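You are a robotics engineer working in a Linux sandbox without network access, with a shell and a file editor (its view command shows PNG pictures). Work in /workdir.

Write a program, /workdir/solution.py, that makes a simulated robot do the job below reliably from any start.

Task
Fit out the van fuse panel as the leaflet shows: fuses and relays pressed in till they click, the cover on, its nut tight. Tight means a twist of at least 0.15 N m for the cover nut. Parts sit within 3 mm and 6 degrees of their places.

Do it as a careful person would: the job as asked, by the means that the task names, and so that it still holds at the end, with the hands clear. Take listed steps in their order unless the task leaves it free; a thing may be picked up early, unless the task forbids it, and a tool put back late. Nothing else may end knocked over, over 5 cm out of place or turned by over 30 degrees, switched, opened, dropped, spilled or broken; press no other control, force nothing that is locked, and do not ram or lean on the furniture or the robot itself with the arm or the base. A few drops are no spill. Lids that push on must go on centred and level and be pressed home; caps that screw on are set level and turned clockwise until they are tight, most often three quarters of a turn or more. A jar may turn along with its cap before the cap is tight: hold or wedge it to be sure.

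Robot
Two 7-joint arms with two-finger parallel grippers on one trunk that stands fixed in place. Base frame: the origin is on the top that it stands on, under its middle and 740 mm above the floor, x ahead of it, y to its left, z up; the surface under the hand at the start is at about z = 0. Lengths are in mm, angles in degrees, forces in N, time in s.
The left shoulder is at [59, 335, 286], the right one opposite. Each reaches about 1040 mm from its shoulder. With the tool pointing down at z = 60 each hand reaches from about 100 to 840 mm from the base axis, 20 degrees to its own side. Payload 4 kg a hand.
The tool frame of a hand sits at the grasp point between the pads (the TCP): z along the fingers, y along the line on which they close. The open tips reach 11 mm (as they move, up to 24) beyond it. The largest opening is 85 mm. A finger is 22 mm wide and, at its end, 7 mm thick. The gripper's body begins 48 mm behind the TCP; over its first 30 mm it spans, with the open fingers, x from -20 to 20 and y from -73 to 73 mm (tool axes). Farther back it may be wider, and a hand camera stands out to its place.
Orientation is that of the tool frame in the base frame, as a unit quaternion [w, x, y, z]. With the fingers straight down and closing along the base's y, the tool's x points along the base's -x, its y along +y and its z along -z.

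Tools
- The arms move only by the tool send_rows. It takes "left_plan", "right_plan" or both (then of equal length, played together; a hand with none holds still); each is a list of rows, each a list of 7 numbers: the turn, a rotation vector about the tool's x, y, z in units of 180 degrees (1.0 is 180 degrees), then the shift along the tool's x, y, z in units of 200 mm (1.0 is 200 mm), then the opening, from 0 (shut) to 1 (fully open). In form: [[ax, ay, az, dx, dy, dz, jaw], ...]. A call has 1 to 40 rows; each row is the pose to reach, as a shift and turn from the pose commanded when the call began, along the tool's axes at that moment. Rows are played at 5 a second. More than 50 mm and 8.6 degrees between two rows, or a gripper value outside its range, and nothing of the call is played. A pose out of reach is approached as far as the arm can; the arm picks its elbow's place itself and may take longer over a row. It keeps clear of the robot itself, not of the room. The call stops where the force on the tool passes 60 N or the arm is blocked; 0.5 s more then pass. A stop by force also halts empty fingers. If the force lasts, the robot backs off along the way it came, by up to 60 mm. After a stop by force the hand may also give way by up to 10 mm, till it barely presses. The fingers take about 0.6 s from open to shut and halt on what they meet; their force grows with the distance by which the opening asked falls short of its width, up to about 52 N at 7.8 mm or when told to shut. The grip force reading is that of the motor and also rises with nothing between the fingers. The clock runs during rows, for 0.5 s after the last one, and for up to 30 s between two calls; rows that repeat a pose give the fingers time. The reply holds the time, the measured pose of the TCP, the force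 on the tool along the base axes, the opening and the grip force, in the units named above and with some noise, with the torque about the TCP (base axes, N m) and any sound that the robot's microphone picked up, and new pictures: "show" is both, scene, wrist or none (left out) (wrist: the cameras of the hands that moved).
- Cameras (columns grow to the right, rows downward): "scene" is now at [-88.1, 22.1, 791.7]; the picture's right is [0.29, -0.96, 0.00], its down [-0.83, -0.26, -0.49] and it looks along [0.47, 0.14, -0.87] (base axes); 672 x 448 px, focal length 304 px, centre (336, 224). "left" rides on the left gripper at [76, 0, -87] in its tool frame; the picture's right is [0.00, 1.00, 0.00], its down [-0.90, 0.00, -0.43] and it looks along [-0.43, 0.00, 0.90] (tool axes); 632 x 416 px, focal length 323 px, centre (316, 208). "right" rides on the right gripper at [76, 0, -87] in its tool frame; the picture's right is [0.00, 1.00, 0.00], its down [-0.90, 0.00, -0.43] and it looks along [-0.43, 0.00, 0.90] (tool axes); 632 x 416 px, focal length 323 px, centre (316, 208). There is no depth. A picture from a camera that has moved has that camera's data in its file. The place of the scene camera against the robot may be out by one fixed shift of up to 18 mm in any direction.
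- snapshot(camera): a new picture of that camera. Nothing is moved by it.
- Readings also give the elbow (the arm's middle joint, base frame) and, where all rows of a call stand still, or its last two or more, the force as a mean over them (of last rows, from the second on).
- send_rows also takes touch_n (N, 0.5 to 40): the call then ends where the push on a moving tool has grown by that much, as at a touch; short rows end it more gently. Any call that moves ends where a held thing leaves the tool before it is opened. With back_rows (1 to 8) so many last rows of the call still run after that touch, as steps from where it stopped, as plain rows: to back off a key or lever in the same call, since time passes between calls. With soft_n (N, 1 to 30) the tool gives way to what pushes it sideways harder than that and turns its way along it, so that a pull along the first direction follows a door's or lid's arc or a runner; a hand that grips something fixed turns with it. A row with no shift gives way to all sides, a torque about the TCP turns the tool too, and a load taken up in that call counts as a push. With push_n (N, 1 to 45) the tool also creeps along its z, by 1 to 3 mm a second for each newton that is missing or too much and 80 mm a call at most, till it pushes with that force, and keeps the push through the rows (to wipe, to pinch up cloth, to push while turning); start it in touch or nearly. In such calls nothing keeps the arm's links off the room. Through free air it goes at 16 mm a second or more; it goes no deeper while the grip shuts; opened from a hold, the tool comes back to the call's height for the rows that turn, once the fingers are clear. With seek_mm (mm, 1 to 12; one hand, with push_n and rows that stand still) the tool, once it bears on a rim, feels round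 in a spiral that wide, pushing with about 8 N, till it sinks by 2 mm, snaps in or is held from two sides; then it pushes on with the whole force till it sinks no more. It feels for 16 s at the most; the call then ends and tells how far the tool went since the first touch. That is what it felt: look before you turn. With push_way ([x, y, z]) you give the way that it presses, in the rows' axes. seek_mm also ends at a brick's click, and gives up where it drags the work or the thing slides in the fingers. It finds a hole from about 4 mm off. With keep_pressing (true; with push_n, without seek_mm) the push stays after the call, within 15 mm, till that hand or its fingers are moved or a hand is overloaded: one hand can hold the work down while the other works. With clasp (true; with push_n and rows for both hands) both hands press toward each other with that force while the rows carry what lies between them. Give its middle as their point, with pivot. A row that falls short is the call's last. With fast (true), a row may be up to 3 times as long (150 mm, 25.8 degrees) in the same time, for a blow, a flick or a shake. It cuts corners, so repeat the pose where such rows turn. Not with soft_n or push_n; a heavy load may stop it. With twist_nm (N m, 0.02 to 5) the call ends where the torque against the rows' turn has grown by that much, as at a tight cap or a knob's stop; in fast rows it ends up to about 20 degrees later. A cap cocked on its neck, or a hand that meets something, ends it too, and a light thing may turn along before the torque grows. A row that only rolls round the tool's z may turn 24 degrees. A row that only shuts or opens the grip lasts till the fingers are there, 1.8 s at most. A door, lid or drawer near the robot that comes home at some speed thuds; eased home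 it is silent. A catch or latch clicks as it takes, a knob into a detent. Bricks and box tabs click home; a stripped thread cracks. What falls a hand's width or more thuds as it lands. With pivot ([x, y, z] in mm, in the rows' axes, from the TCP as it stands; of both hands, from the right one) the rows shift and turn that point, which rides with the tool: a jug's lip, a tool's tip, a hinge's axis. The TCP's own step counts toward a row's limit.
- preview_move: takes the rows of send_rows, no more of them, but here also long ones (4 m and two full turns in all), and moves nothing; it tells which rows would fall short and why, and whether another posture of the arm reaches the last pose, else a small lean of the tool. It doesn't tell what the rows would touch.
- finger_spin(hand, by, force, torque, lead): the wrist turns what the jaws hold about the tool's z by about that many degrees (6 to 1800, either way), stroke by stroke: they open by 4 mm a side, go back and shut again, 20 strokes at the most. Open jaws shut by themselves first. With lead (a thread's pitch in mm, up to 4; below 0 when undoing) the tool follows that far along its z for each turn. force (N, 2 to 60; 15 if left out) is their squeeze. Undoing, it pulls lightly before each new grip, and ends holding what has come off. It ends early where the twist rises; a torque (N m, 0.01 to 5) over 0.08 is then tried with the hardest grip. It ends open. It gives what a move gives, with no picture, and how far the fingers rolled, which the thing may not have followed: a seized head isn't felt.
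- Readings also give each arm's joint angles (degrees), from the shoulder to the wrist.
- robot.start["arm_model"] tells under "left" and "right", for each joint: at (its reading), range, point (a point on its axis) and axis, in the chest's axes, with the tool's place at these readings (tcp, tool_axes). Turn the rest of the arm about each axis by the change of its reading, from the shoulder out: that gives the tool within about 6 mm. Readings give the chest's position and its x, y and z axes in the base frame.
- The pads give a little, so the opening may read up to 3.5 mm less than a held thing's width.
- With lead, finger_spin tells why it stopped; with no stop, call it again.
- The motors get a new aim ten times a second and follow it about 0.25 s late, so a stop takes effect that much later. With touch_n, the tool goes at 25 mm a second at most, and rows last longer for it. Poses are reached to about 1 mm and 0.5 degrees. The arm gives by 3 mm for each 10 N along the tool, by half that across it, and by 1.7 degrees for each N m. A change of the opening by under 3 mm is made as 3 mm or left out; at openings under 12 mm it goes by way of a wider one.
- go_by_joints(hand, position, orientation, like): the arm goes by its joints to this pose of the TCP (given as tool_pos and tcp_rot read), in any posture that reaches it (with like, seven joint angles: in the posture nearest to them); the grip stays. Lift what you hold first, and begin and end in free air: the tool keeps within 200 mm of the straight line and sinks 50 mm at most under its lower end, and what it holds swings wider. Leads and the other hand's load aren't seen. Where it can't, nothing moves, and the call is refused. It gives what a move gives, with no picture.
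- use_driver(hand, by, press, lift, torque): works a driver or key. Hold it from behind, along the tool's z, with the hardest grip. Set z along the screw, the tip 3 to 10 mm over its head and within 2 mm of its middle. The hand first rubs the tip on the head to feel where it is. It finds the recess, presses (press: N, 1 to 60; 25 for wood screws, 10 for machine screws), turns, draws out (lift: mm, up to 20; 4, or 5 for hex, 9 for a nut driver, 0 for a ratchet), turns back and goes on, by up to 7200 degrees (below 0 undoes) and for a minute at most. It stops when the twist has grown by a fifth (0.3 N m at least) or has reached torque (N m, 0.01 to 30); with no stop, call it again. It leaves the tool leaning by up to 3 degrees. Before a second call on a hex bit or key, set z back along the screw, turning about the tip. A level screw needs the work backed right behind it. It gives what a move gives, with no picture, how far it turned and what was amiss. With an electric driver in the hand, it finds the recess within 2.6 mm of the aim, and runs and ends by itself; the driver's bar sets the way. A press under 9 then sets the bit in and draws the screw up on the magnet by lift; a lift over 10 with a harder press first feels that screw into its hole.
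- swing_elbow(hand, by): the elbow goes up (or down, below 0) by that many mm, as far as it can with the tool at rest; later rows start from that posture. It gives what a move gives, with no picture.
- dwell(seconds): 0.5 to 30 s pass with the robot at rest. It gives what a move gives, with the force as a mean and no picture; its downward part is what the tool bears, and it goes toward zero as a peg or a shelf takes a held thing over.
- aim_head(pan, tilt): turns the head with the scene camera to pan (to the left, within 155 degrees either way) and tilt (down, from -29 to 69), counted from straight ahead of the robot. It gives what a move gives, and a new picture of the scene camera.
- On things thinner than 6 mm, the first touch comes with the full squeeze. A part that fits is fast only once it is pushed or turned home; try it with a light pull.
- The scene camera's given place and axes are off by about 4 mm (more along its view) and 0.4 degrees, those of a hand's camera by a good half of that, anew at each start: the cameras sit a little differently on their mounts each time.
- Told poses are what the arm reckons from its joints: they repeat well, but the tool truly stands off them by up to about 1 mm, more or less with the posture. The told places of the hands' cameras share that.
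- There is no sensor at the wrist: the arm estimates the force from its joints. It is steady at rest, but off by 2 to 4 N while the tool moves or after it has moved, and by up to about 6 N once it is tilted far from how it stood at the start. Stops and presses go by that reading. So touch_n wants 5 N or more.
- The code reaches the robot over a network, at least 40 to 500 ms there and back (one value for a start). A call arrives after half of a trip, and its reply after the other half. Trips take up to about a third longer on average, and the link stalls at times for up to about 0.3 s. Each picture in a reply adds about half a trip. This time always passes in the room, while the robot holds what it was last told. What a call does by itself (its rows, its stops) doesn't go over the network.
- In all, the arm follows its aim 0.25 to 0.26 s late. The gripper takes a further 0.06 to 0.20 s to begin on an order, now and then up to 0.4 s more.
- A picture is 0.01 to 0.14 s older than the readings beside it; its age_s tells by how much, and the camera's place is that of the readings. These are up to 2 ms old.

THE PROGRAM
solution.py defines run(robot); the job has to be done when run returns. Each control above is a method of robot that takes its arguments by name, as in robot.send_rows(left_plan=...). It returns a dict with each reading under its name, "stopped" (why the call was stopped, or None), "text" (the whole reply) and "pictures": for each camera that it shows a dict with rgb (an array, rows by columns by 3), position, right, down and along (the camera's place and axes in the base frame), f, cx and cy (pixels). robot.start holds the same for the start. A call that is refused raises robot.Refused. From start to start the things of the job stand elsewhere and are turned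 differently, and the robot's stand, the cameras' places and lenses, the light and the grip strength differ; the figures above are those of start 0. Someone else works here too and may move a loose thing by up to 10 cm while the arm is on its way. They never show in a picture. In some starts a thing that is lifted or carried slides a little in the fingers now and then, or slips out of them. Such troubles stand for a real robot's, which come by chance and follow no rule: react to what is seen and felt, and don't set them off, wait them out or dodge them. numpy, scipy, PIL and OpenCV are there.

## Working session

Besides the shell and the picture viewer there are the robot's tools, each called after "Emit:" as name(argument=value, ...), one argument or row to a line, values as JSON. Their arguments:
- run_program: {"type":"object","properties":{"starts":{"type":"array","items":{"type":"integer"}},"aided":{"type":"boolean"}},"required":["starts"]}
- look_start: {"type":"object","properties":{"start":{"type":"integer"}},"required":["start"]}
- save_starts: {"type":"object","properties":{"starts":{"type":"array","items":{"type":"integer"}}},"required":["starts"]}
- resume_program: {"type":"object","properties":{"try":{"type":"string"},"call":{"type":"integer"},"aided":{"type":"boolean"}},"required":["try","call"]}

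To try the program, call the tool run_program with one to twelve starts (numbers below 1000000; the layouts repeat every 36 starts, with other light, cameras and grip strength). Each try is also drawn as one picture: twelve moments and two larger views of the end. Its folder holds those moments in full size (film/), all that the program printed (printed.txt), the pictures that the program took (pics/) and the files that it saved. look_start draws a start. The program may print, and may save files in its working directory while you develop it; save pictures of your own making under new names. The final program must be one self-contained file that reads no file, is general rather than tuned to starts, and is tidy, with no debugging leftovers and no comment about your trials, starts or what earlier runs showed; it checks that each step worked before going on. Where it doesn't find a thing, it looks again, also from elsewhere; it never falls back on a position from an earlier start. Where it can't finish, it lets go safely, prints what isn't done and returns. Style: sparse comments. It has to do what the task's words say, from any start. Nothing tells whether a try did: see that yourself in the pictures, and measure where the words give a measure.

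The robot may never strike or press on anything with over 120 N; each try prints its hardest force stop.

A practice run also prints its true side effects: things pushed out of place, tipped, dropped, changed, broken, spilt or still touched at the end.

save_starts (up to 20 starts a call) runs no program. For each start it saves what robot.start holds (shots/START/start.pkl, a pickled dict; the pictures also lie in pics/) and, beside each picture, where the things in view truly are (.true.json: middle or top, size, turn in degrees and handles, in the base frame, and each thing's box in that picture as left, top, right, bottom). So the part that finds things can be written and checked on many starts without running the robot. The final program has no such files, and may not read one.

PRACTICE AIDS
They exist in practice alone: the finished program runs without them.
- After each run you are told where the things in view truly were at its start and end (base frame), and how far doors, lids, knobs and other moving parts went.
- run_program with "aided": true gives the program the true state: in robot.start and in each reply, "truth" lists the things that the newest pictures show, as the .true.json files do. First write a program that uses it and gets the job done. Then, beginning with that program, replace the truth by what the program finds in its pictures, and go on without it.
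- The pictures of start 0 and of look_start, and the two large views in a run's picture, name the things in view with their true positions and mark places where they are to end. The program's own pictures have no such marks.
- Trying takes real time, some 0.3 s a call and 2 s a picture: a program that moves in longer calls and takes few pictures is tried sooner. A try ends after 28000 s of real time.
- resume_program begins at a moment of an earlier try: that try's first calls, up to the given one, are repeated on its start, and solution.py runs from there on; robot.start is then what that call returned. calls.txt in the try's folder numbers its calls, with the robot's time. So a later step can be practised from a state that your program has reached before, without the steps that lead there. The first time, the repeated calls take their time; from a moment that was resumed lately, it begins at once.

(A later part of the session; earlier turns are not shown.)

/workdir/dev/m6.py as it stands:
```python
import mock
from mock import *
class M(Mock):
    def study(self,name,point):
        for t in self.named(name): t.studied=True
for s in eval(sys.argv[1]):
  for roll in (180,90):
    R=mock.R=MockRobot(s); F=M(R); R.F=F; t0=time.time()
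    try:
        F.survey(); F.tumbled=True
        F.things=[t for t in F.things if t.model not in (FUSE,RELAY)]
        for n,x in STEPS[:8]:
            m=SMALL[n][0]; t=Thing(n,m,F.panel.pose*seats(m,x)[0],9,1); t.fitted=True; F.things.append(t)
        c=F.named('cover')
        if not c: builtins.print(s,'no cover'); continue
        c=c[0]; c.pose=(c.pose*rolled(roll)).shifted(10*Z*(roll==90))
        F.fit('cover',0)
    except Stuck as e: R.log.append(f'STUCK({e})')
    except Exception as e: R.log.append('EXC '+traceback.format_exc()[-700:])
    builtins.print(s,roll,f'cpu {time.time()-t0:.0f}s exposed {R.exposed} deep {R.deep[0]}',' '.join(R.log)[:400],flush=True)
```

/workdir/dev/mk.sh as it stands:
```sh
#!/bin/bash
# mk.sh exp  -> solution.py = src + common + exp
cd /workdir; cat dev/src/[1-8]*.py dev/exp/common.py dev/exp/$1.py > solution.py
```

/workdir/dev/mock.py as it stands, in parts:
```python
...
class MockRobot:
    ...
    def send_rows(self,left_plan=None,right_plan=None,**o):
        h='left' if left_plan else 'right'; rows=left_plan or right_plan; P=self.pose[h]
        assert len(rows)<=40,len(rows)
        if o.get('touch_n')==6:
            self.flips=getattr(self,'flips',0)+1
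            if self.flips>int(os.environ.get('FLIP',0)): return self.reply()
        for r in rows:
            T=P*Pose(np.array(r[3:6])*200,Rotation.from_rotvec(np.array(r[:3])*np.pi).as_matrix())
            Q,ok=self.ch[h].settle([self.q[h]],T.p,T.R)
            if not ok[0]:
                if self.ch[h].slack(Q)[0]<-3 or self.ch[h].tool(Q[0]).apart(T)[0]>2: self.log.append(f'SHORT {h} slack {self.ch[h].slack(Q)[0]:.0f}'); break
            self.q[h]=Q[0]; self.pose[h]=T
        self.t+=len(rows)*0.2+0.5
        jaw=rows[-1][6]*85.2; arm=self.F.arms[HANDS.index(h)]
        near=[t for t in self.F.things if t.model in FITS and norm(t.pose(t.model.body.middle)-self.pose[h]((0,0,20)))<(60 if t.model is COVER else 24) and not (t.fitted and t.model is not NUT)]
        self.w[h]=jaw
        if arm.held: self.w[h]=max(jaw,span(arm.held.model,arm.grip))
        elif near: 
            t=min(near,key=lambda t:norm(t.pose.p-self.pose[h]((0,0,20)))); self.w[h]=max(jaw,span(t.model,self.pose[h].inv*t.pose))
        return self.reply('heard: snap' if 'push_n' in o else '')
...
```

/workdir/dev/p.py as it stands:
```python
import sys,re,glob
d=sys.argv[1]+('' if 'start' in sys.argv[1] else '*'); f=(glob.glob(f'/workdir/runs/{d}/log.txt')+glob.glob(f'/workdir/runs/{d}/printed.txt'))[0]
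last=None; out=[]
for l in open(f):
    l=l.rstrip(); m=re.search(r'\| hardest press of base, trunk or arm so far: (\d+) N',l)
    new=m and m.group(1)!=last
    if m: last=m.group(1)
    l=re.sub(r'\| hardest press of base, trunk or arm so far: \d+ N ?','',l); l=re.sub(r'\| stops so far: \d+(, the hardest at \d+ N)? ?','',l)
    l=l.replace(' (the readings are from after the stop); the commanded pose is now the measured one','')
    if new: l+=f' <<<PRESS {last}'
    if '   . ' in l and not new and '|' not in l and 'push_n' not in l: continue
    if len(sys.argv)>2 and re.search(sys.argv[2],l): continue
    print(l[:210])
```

```bash
cd /workdir/dev; export OMP_NUM_THREADS=1 OPENBLAS_NUM_THREADS=1; sed -i 's/(60 if t.model is COVER else 24)/(90 if t.model is COVER else 24)/' mock.py; (timeout 550 python3 m6.py 'range(0,36,2)' > a1.txt 2>&1 &); timeout 550 python3 m6.py 'range(1,36,2)' > a2.txt 2>&1; sleep 15; cat a1.txt a2.txt | cut -c1-220
```

```text
0 180 cpu 16s exposed 0 deep 0 p p p L28/t0/w14 m260 PUT p R0/t0/w14 iR11/t0
0 90 cpu 16s exposed 0 deep 0 p p p L29/t0/w14 m150 PUT p R0/t0/w14 iR11/t0
2 180 cpu 10s exposed 0 deep 0 p R29/t0/w14 m260 PUT L0/t0/w14 iL39/t0
2 90 cpu 13s exposed 0 deep 0 p R29/t0/w14 m150 PUT p L0/t0/w14 iL40/t0
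4 180 cpu 14s exposed 0 deep 0 p p p L28/t0/w14 m260 PUT p R0/t0/w14 iR11/t0
4 90 cpu 15s exposed 0 deep 0 p p p L28/t0/w14 m150 PUT p R0/t0/w14 iR16/t0 p
6 180 cpu 9s exposed 0 deep 0 p R28/t0/w14 m260 PUT p L0/t0/w14 iL12/t0
6 90 cpu 10s exposed 0 deep 0 p R28/t0/w14 m150 PUT p L0/t0/w14 iL23/t0
8 180 cpu 9s exposed 0 deep 0 p R50/t30/w14 m150 PUT p L0/t0/w14 iL5/t0
8 90 cpu 9s exposed 0 deep 0 p p L38/t0/w14 m150 PUT p R10/t15/w14 iR44/t15
10 180 cpu 8s exposed 0 deep 0 p R26/t0/w14 m260 PUT p L0/t0/w14 iL6/t0
10 90 cpu 9s exposed 0 deep 0 p R26/t0/w14 m150 PUT p L0/t0/w14 iL5/t0
12 180 cpu 15s exposed 0 deep 0 p p p L28/t0/w14 m260 PUT p R0/t0/w14 iR11/t0
12 90 cpu 15s exposed 0 deep 0 p p p L28/t0/w14 m150 PUT p R0/t0/w14 iR16/t0
14 180 cpu 15s exposed 0 deep 0 p p p L28/t0/w14 m260 PUT p R0/t0/w14 iR11/t0
14 90 cpu 14s exposed 0 deep 0 p p p L28/t0/w14 m150 PUT p R0/t0/w14 iR16/t0 p
16 180 cpu 9s exposed 71 deep -36 p p L39/t0/w14 m260 PUT p R9/t0/w14 iR71/t0
16 90 cpu 9s exposed 71 deep -36 p p L39/t0/w14 m150 PUT p R10/t15/w14 iR30/t15
18 180 cpu 9s exposed 0 deep 0 p R28/t0/w14 m260 PUT L0/t0/w14 iL19/t0 p
18 90 cpu 8s exposed 0 deep 0 p R28/t0/w14 m150 PUT p L0/t0/w14 iL15/t0
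20 180 cpu 8s exposed 0 deep 0 p R42/t15/w14 m260 PUT L0/t0/w14 iL19/t0 p
20 90 cpu 8s exposed 0 deep 0 p R40/t15/w14 m150 PUT p L0/t0/w14 iL10/t0 p
22 180 cpu 9s exposed 61 deep -88 p R53/t0/w14 m260 PUT L10/t15/w14 iL12/t15 p
22 90 cpu 10s exposed 61 deep -88 p R50/t0/w14 m150 PUT p L0/t0/w14 iL12/t0 p
24 180 cpu 17s exposed 11 deep -33 p p L50/t30/w14 m150 PUT p R0/t0/w14 iR13/t0 p
24 90 cpu 15s exposed 11 deep -33 p p L50/t30/w14 m150 PUT p R0/t0/w14 iR19/t0
26 180 cpu 13s exposed 0 deep 0 p p L46/t0/w14 m260 PUT p L0/t0/w14 iL17/t0 p
26 90 cpu 13s exposed 0 deep 0 p p L47/t0/w14 m150 PUT p p L0/t0/w14 iL8/t0
28 180 cpu 11s exposed 7 deep -9 p R42/t0/w14 m260 PUT L0/t0/w14 iL16/t0 p
28 90 cpu 10s exposed 7 deep -9 p R39/t0/w14 m150 PUT p L0/t0/w14 iL9/t0 p
30 180 cpu 9s exposed 9 deep -25 p R27/t0/w14 m260 PUT p L0/t0/w14 iL16/t0
30 90 cpu 8s exposed 9 deep -25 p R27/t0/w14 m150 PUT p L0/t0/w14 iL6/t0
1 180 cpu 11s exposed 4 deep -2 p p p L36/t0/w14 m260 PUT R10/t15/w14 iR33/t15
1 90 cpu 11s exposed 4 deep -2 p p p L36/t0/w14 m150 PUT p R11/t15/w14 iR30/t15
3 180 cpu 11s exposed 0 deep 0 p p L29/t0/w14 m260 PUT p R0/t0/w14 iR15/t0
3 90 cpu 10s exposed 0 deep 0 p p L29/t0/w14 m150 PUT p R0/t0/w14 iR18/t0
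5 180 cpu 12s exposed 12 deep -54 p p p L28/t0/w14 m260 PUT R0/t0/w14 iR7/t0
5 90 cpu 13s exposed 12 deep -54 p p p L28/t0/w14 m150 PUT p L0/t0/w14 iL7/t0
7 180 cpu 11s exposed 1 deep -9 p p L28/t0/w14 m260 PUT R0/t0/w14 iR6/t0
7 90 cpu 12s exposed 1 deep -9 p p L28/t0/w14 m150 PUT R0/t0/w14 iR7/t0 p
9 180 cpu 22s exposed 0 deep 0 p p R41/t0/w14 m260 PUT p L0/t0/w14 iL41/t0
9 90 cpu 14s exposed 0 deep 0 p p R41/t0/w14 m150 PUT p L0/t0/w14 iL45/t0
11 180 cpu 8s exposed 0 deep 0 p R25/t0/w14 m260 PUT p L0/t0/w14 iL10/t0
11 90 cpu 9s exposed 0 deep 0 p R25/t0/w14 m150 PUT L0/t0/w14 iL17/t0 p
13 180 cpu 14s exposed 0 deep 0 p p p L28/t0/w14 m260 PUT p R0/t0/w14 iR13/t0
13 90 cpu 16s exposed 0 deep 0 p p p L28/t0/w14 m150 PUT p R0/t0/w14 iR16/t0
15 180 cpu 12s exposed 0 deep 0 p p R29/t0/w14 m260 PUT L0/t0/w14 iL39/t0
15 90 cpu 12s exposed 0 deep 0 p p R29/t0/w14 m150 PUT p L0/t0/w14 iL39/t0
17 180 cpu 8s exposed 0 deep 0 p R29/t0/w14 m260 PUT L0/t0/w14 iL19/t0 p
17 90 cpu 8s exposed 0 deep 0 p R27/t0/w14 m150 PUT p L0/t0/w14 iL9/t0 p
19 180 cpu 9s exposed 0 deep 0 p R33/t0/w14 m260 PUT p L0/t0/w14 iL17/t0
19 90 cpu 9s exposed 0 deep 0 p R30/t0/w14 m150 PUT p L0/t0/w14 iL10/t0 p
21 180 cpu 14s exposed 0 deep 0 p p R29/t0/w14 m260 PUT L0/t0/w14 iL39/t0
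21 90 cpu 15s exposed 0 deep 0 p p R29/t0/w14 m150 PUT p L0/t0/w14 iL39/t0
23 180 cpu 10s exposed 0 deep 0 p R26/t0/w14 m260 PUT L0/t0/w14 iL19/t0
23 90 cpu 9s exposed 0 deep 0 p R26/t0/w14 m150 PUT p L0/t0/w14 iL9/t0
25 180 cpu 13s exposed 0 deep 0 p p p L28/t0/w14 m260 PUT p R0/t0/w14 iR11/t0
25 90 cpu 14s exposed 0 deep 0 p p p L28/t0/w14 m150 PUT p R0/t0/w14 iR16/t0
27 180 cpu 14s exposed 0 deep 0 p p p L28/t0/w14 m260 PUT p R0/t0/w14 iR12/t0
27 90 cpu 15s exposed 0 deep 0 p p p L29/t0/w14 m150 PUT p R0/t0/w14 iR16/t0 p
29 180 cpu 10s exposed 0 deep 0 p p L27/t0/w14 m260 p PUT p R0/t0/w14 iR7/t0
29 90 cpu 9s exposed 0 deep 0 p p L27/t0/w14 m150 p PUT p R0/t0/w14 iR9/t0
31 180 cpu 8s exposed 9 deep -25 p R29/t0/w14 m260 PUT p L0/t0/w14 iL10/t0
31 90 cpu 8s exposed 9 deep -25 p R27/t0/w14 m150 PUT L0/t0/w14 iL17/t0 p
33 180 cpu 12s exposed 0 deep 0 p p R30/t0/w14 m260 PUT L0/t0/w14 iL39/t0
33 90 cpu 14s exposed 0 deep 0 p p R30/t0/w14 m150 PUT p L0/t0/w14 iL40/t0
35 180 cpu 10s exposed 27 deep -88 p R48/t30/w14 m150 PUT p L0/t0/w14 iL6/t0
35 90 cpu 11s exposed 27 deep -88 p R48/t30/w14 m150 PUT p L0/t0/w14 iL6/t0
```

```bash
cd /workdir/dev; export OMP_NUM_THREADS=1 OPENBLAS_NUM_THREADS=1; tail -4 a1.txt | cut -c1-200; python3 p.py 040_start10 'park|look_at|sharp .* fit .* d \[|no truth' | awk '/FIT relay 112/{f=1} /FIT cover/{f=0} f' | sed -E 's/ +/ /g' | cut -c1-190; echo; python3 p.py 040_start24 'park|look_at' | awk '/FIT green/{f=1} /FIT yellow fuse -24/{f=0} f' | sed -E 's/ +/ /g' | cut -c1-260
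```

```text
28 180 cpu 11s exposed 7 deep -9 p R42/t0/w14 m260 PUT L0/t0/w14 iL16/t0 p
28 90 cpu 10s exposed 7 deep -9 p R39/t0/w14 m150 PUT p L0/t0/w14 iL9/t0 p
30 180 cpu 9s exposed 9 deep -25 p R27/t0/w14 m260 PUT p L0/t0/w14 iL16/t0
30 90 cpu 8s exposed 9 deep -25 p R27/t0/w14 m150 PUT p L0/t0/w14 iL6/t0
[372 956s] === FIT relay 112
[374 962s] STUDY relay [ 257.37 -365.5 14. ]
[389 1002s] width 28.1
[389 1002s] hand_over right
[397 1018s] width 28.1
[397 1018s] insert left
[403 1034s] gauge left w 28.1 | true shift [-1.3 0.34 1.94] down [-0. -0. 1.]
[403 1034s] panel_in [ 0.02 -0.92 -0. ] 0.02
[406 1041s] . send_rows left {'touch_n': 7} p [ 243.6 -262.4 76.9] F [-0.5 0.2 -0.3] w 28.1 | stopped in row 9 (left hand): touch
[407 1043s] . send_rows left {'push_n': 21} p [ 243.9 -262.6 69.6] F [-0.9 7.6 18.4] w 28.1 | heard: snap
[408 1046s] . send_rows left {'push_n': 3} p [ 244. -262.5 69.6] F [0.2 2.4 3.5] w 28.1 |
[411 1051s] done

[60 176s] === FIT green fuse -48
[62 180s] grasp green fuse left cost 28 tilt 0 open 48 sharp 1.60 fit 0.84 up [1. 0. 0.] [586.2 438.27 4.45] d [-0.05 0.17 0. ] yaw 0.4
[66 189s] width 33.7
[66 189s] hand_over left
[81 235s] width 28.9
[81 235s] insert right
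[85 251s] panel_in [ 0.21 -0.29 -0. ] -0.04
[88 259s] . send_rows right {'touch_n': 7} p [274.6 353.6 72.7] F [1.9 0.9 1.6] w 28.9 | stopped in row 12 (right hand): touch
[89 261s] . send_rows right {'push_n': 33} p [276.7 355.5 69.5] F [ -1.6 -14.5 32.8] w 28.9 |
[90 265s] . send_rows right {'push_n': 33} p [276.7 355. 68.8] F [ -1.2 -10. 32.6] w 28.9 |
[91 267s] . send_rows right {'push_n': 3} p [276.8 355.2 68.8] F [3.1 1.1 4. ] w 28.9 |
[93 270s] PRESS
[95 275s] . send_rows right {'touch_n': 8} p [281.3 359.5 80.6] F [ 1.1 -0.2 1.7] w 0.0 | stopped in row 11 (right hand): touch
[96 278s] . send_rows right {'push_n': 45} p [283.4 361.2 79.5] F [ -3.6 -20.6 45.4] w 0.0 |
[97 282s] . send_rows right {'push_n': 45} p [283.1 360.7 79.5] F [ -2.4 -13. 45.4] w 0.0 |
[98 284s] . send_rows right {'push_n': 3} p [282.1 360.4 80.3] F [ 1. -1.2 3.3] w 0.0 |
[101 289s] . send_rows right {'touch_n': 8} p [280.7 359.5 80.1] F [ 1.2 -0.6 1. ] w 0.0 | stopped in row 11 (right hand): touch
[102 292s] . send_rows right {'push_n': 45} p [282.3 361.2 79.3] F [ -4.3 -21. 44.5] w 0.0 |
[103 296s] . send_rows right {'push_n': 45} p [282. 360.8 79.2] F [ -2.5 -14.2 45.7] w 0.0 |
[104 298s] . send_rows right {} p [282. 360.7 79.4] F [ 0.5 -1.2 1.2] w 0.0 | stopped in row 6 (right hand): the arm was blocked; the commanded pose is now the measured one
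the green fuse doesn't click; trying again
[110 308s] STUDY green fuse [277.54 355.77 40.62]
[122 342s] green fuse [277.56 356.1 42.15] up [-0.08 -0. 1. ] sharp 1.76 fit 0.59 studied True d [-0.44 0.1 -1.2 ] yaw 0.7
[124 349s] grasp green fuse left cost 23 tilt 30 open 43 sharp 1.76 fit 0.59 up [-0.1 -0. 1. ] [277.56 356.1 42.15] d [-0.44 0.1 -1.2 ] yaw 0.7
[128 359s] width 29.2
[128 359s] insert left
[130 360s] gauge left SLID [-0.33 -0. -0.22] [-0. 6. 0.] w 29.2 | true shift [ 0.59 -0.4 -0.81] down [0.43 0. 0.9 ]
[130 360s] panel_in [ 0.14 -0.03 -0. ] 0.1
[133 367s] . send_rows left {'touch_n': 7} p [284.6 362.1 65.3] F [ 1.6 -2.4 0.9] w 29.2 | stopped in row 11 (left hand): touch
[134 370s] . send_rows left {'push_n': 33} p [284.5 361.6 59.6] F [-1.2 2.1 32.3] w 29.2 | heard: snap 
[135 372s] . send_rows left {'push_n': 3} p [284.4 361.6 59.7] F [0. 0. 3.3] w 29.2 
[138 377s] done
```

```bash
cd /workdir/dev; export OMP_NUM_THREADS=1 OPENBLAS_NUM_THREADS=1; sed -n '/FIT relay -112/,/FIT relay 112/p' ../runs/040_start10/log.txt | grep -vE "park|look_at|\]       +[a-z]+ " | sed -E 's/ +/ /g; s/the commanded pose.*//' | cut -c1-200; grep -n "REFUSED" ../runs/040_start*/log.txt | cut -c1-330 | head -8; ps aux | grep m6 | head -3
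```

```text
[241 587s] === FIT relay -112
[251 617s] STUDY relay [ 153.07 -133.21 14. ]
[259 640s] grasp relay left cost 40 tilt 15 open 42 sharp 1.75 fit 0.87 up [1. 0. 0.] [ 153.09 -132.91 14. ] d [-0.05 0.06 0. ] yaw -0.2
[263 651s] width 28.1
[263 651s] hand_over left
[272 670s] width 28.1
[272 670s] insert right
[277 681s] . go_by_joints right {} p [ 308.4 -103.6 133.3] F [1.5 1.8 0. ] w 0.0 | stopped (right hand): the held thing left the tool; 
something fell from the right hand; trying again
[278 683s] LOSE right [ 303.66 -101.38 108.4 ] panel frame [-48.83 58.96 108.42]
[283 692s] grasp relay left cost 25 tilt 0 open 50 sharp 1.58 fit 0.70 up [1. 0. 0.] [426.29 62.81 14. ] d [-5.99 -4.68 0. ] yaw -90.1
[287 702s] width 36.0
[287 702s] hand_over left
[296 722s] width 28.1
[296 722s] insert right
[299 728s] panel_in [-0.3 -0.12 -0. ] 0.05
[302 735s] . send_rows right {'touch_n': 7} p [245.2 -37.5 79.7] F [0.6 0.1 1.1] w 28.1 | stopped in row 7 (right hand): touch
[303 737s] . send_rows right {'push_n': 21} p [245. -36.9 79.7] F [-0.4 -2.8 22.3] w 28.1 | 
[304 754s] . send_rows right {'push_n': 21, 'seek_mm': 4.0} p [244.6 -39. 79.5] F [ 2.1 -0.2 8.6] w 28.1 | the right tool went since the first touch: [-0.5, -2.1, -0.2]
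[305 756s] . send_rows right {'push_n': 3} p [243.5 -39.7 79.7] F [-0.1 1.9 3.3] w 28.1 | 
the relay didn't go home; trying again
[306 759s] insert right
[308 762s] panel_in [-0.22 0.06 -0. ] 0.02
[311 769s] . send_rows right {'touch_n': 7} p [244.6 -37.3 79.8] F [0.2 1.7 1.3] w 28.1 | stopped in row 7 (right hand): touch
[312 772s] . send_rows right {'push_n': 21} p [244.5 -36.8 79.8] F [-0.8 -1.2 21. ] w 28.1 | 
[313 789s] . send_rows right {'push_n': 21, 'seek_mm': 5.5} p [243.6 -43.1 79.8] F [6.4 6.8 7.8] w 28.1 | the right tool went since the first touch: [-0.9, -6.2, 0.1]
[314 791s] . send_rows right {'push_n': 3} p [242. -43. 79.7] F [3.4 7.4 2.7] w 28.1 | 
the relay didn't go home; trying again
[315 794s] insert right
[317 803s] panel_in [-0.19 0.55 0. ] -0.01
[320 810s] . send_rows right {'touch_n': 7} p [245.7 -37.6 79.4] F [-0.2 0.8 0.8] w 28.1 | stopped in row 7 (right hand): touch
[321 813s] . send_rows right {'push_n': 21} p [245.5 -37.5 79.4] F [-1.8 -3.1 20.3] w 28.1 | 
[322 830s] . send_rows right {'push_n': 21, 'seek_mm': 7.0} p [250.3 -37.9 79.1] F [-2.1 8. 7. ] w 28.1 | the right tool went since the first touch: [5.0, -0.6, -0.4]
[323 832s] . send_rows right {'push_n': 3} p [250.3 -41.9 79.2] F [-2.3 3.9 2.4] w 28.1 | 
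the relay didn't go home; trying again
[324 835s] SCAN
[331 850s] PUT_DOWN right
[331 850s] REFUSED go_by_joints was refused: it found no way there; nothing moved {'position': array([359.6, -30. , 90.8]), 'like': array([ 70.2, 53.8, 0.1, 87.3, 36.6, 79. , -150.7])} [array([-62. , 
[338 879s] STUDY relay [244.74 -38.08 34.06]
[346 900s] grasp relay right cost 33 tilt 0 open 42 sharp 1.51 fit 0.94 up [0. 1. 0.] [397.72 -92.85 14. ] d [1.28 7.23 0. ] yaw -89.6
[350 911s] width 28.1
[350 911s] hand_over right
[358 929s] width 28.1
[358 929s] insert left
[363 936s] panel_in [ 1.37 -0.81 0. ] -0.21
[366 944s] . send_rows left {'touch_n': 7} p [244.4 -39.1 77. ] F [-0.2 0.7 -0.1] w 28.1 | stopped in row 8 (left hand): touch
[367 946s] . send_rows left {'push_n': 21} p [244.6 -39.4 74.1] F [-0.3 5. 21.5] w 28.1 | 
[368 948s] . send_rows left {'push_n': 33} p [244.8 -39.3 69.5] F [-1.2 7.9 32.8] w 28.1 | heard: snap
[369 951s] . send_rows left {'push_n': 3} p [244.8 -39.3 69.5] F [2.2 0.6 3.4] w 28.1 | 
[372 956s] done
[372 956s] === FIT relay 112
../runs/040_start10/log.txt:185:[331 850s] REFUSED go_by_joints was refused: it found no way there; nothing moved {'position': array([359.6, -30. ,  90.8]), 'like': array([  70.2,   53.8,    0.1,   87.3,   36.6,   79. , -150.7])} [array([-62. ,  32.7, -71.1,  94.7,  32. ,  76. , -14.4]), array([-44. ,  27.8, -81.4,  76.1,  27.6,
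../runs/040_start24/log.txt:410:[386 935s] REFUSED go_by_joints was refused: it found no way there; nothing moved {'position': array([284.2, 319.8, 160. ]), 'like': array([ -69.1,   50.8, -100.5,  131.3, -136.8,  -65.9,   74.2])} [array([-52.3,  19.4, -57.7, 130.3, -54.7,  -1.3,  -0.4]), array([  80.2,   28. , -118.8,  123.4,   
../runs/040_start24/log.txt:411:[386 935s] REFUSED go_by_joints was refused: it found no way there; nothing moved {'position': array([488.6, 331.9, 178.7]), 'like': array([-60.7,  35.1, -79.1, 130.8, -95.8, -33.6,  36.9])} [array([-52.3,  19.4, -57.7, 130.3, -54.7,  -1.3,  -0.4]), array([  80.2,   28. , -118.8,  123.4,   25.4,  
../runs/040_start24/log.txt:513:[468 1110s] REFUSED go_by_joints was refused: it found no way there; nothing moved {'position': array([407. , 429.8, 160.6]), 'like': array([-78.6,  20.4, -55.6, 132.5,  -6. ,  17.5, 113.1])} [array([-54. ,  26.1, -64.6, 125.2, -71. , -18.8,  46. ]), array([  80.2,   28. , -118.8,  123.4,   25.4, 
../runs/040_start24/log.txt:514:[468 1110s] REFUSED go_by_joints was refused: it found no way there; nothing moved {'position': array([532.6, 370.6, 222.6]), 'like': array([-66.3,  23.3, -60.1, 128.8, -38.5,  -0.6,  79.5])} [array([-54. ,  26.1, -64.6, 125.2, -71. , -18.8,  46. ]), array([  80.2,   28. , -118.8,  123.4,   25.4, 
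../runs/040_start27/log.txt:115:[197 476s] REFUSED go_by_joints was refused: it found no way there; nothing moved {'position': array([ 11.3,  16.9, 477.8]), 'like': array([  49.9,  100.5, -147. ,   79. , -158.1,  -93.9,  151.7])} [array([-20.7,  64. , -45.8,  50.7,  41.3,  77.9,  67.2]), array([  41.3,   65.6, -100.7,   65.2, -1
../runs/040_start30/log.txt:65:[109 252s] REFUSED go_by_joints was refused: it found no way there; nothing moved {'position': array([ 288.9, -136.2,  166.8]), 'like': array([  14.3,   64.2,  -70.8,   77.6, -156. ,  -69.9,  -88.5])} [array([  79.8,   58.1,  -52.3,   86.4, -124.2,  -90.5,   10.1]), array([-70.9,  42. , -62.4,  75.
../runs/040_start30/log.txt:229:[435 960s] REFUSED go_by_joints was refused: it found no way there; nothing moved {'position': array([ 371.9, -234.7,  169.1]), 'like': array([  55.5,   39.9,  -20.6,   85. , -135.7,  -41.4,   12.1])} [array([ 78.1,  36.8,  26.8,  83.1, -76.2,  26.4,  45.1]), array([-145.2,   31.5,  -91.6,  108.6,
agent    11097  0.0  0.0   7696  3204 ?        S    14:34   0:00 timeout 550 python3 m6.py range(0,36,2)
agent    11154  0.0  0.0   4320  2684 ?        S    14:42   0:00 grep m6
```

```bash
cd /workdir; ls; ls dev dev/src dev/exp 2>/dev/null; wc -l dev/src/*; cat dev/mkx.sh
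```

```text
__pycache__
dev
pics
runs
shots
solution.py
start0
view
dev:
a.txt
a1.txt
a2.txt
c1.py
c10.py
c11.py
c12.py
c13.py
c14.py
c15.py
c16.py
c17.py
c18.py
c19.py
c2.py
c20.py
c21.py
c22.py
c23.py
c24.py
c25.py
c26.py
c27.py
c28.py
c29.py
c3.py
c4.py
c5.py
c6.py
c7.py
c8.py
c9.py
data.py
dl.py
e.py
ed.py
exp
fix3.pkl
fix3b.pkl
g1.py
g2.pkl
g2.py
g3.py
gauges.pkl
m1.py
m2.py
m3.py
m4.py
m5.py
m6.py
mk.sh
mkx.sh
mock.py
mockA.txt
mockB.txt
mont.py
p.py
q.sh
rect.py
show.py
src
src_v1
src_v2
src_v3
src_v4
src_v5
src_v6
t1.py
t10.py
t11.py
t12.py
t13.py
t14.py
t2.py
t3.py
t4.py
t5.py
t6.py
t7.py
t8.py
t9.py
trim.py
x1.py
x2.py
x3.py
x4.py
x5.py
x6.py
xlib.py

dev/exp:
common.py
d1.py
d1_nomain.py
d2.py
d3_body.py
d4_body.py
d5_body.py
e1.py
e10.py
e10_body.py
e2.py
e3.py
e4.py
e5.py
e6.py
e7.py
e8.py
e9.py
e9_body.py
spin.py
x.py

dev/src:
10_base.py
20_see.py
30_models.py
40_room.py
50_drive.py
60_scene.py
70_reach.py
80_job.py
   166 dev/src/10_base.py
   352 dev/src/20_see.py
   165 dev/src/30_models.py
   192 dev/src/40_room.py
   148 dev/src/50_drive.py
   380 dev/src/60_scene.py
   221 dev/src/70_reach.py
   486 dev/src/80_job.py
  2110 total
#!/bin/bash
# mkx.sh body... -> debug build with these bodies
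cd /workdir/dev/exp; (cat d1_nomain.py; for b in "$@"; do cat ${b}_body.py; done; sed -n '/^_run=run/,$p' d1.py) > x.py; ../mk.sh x; python3 -m py_compile /workdir/solution.py
```

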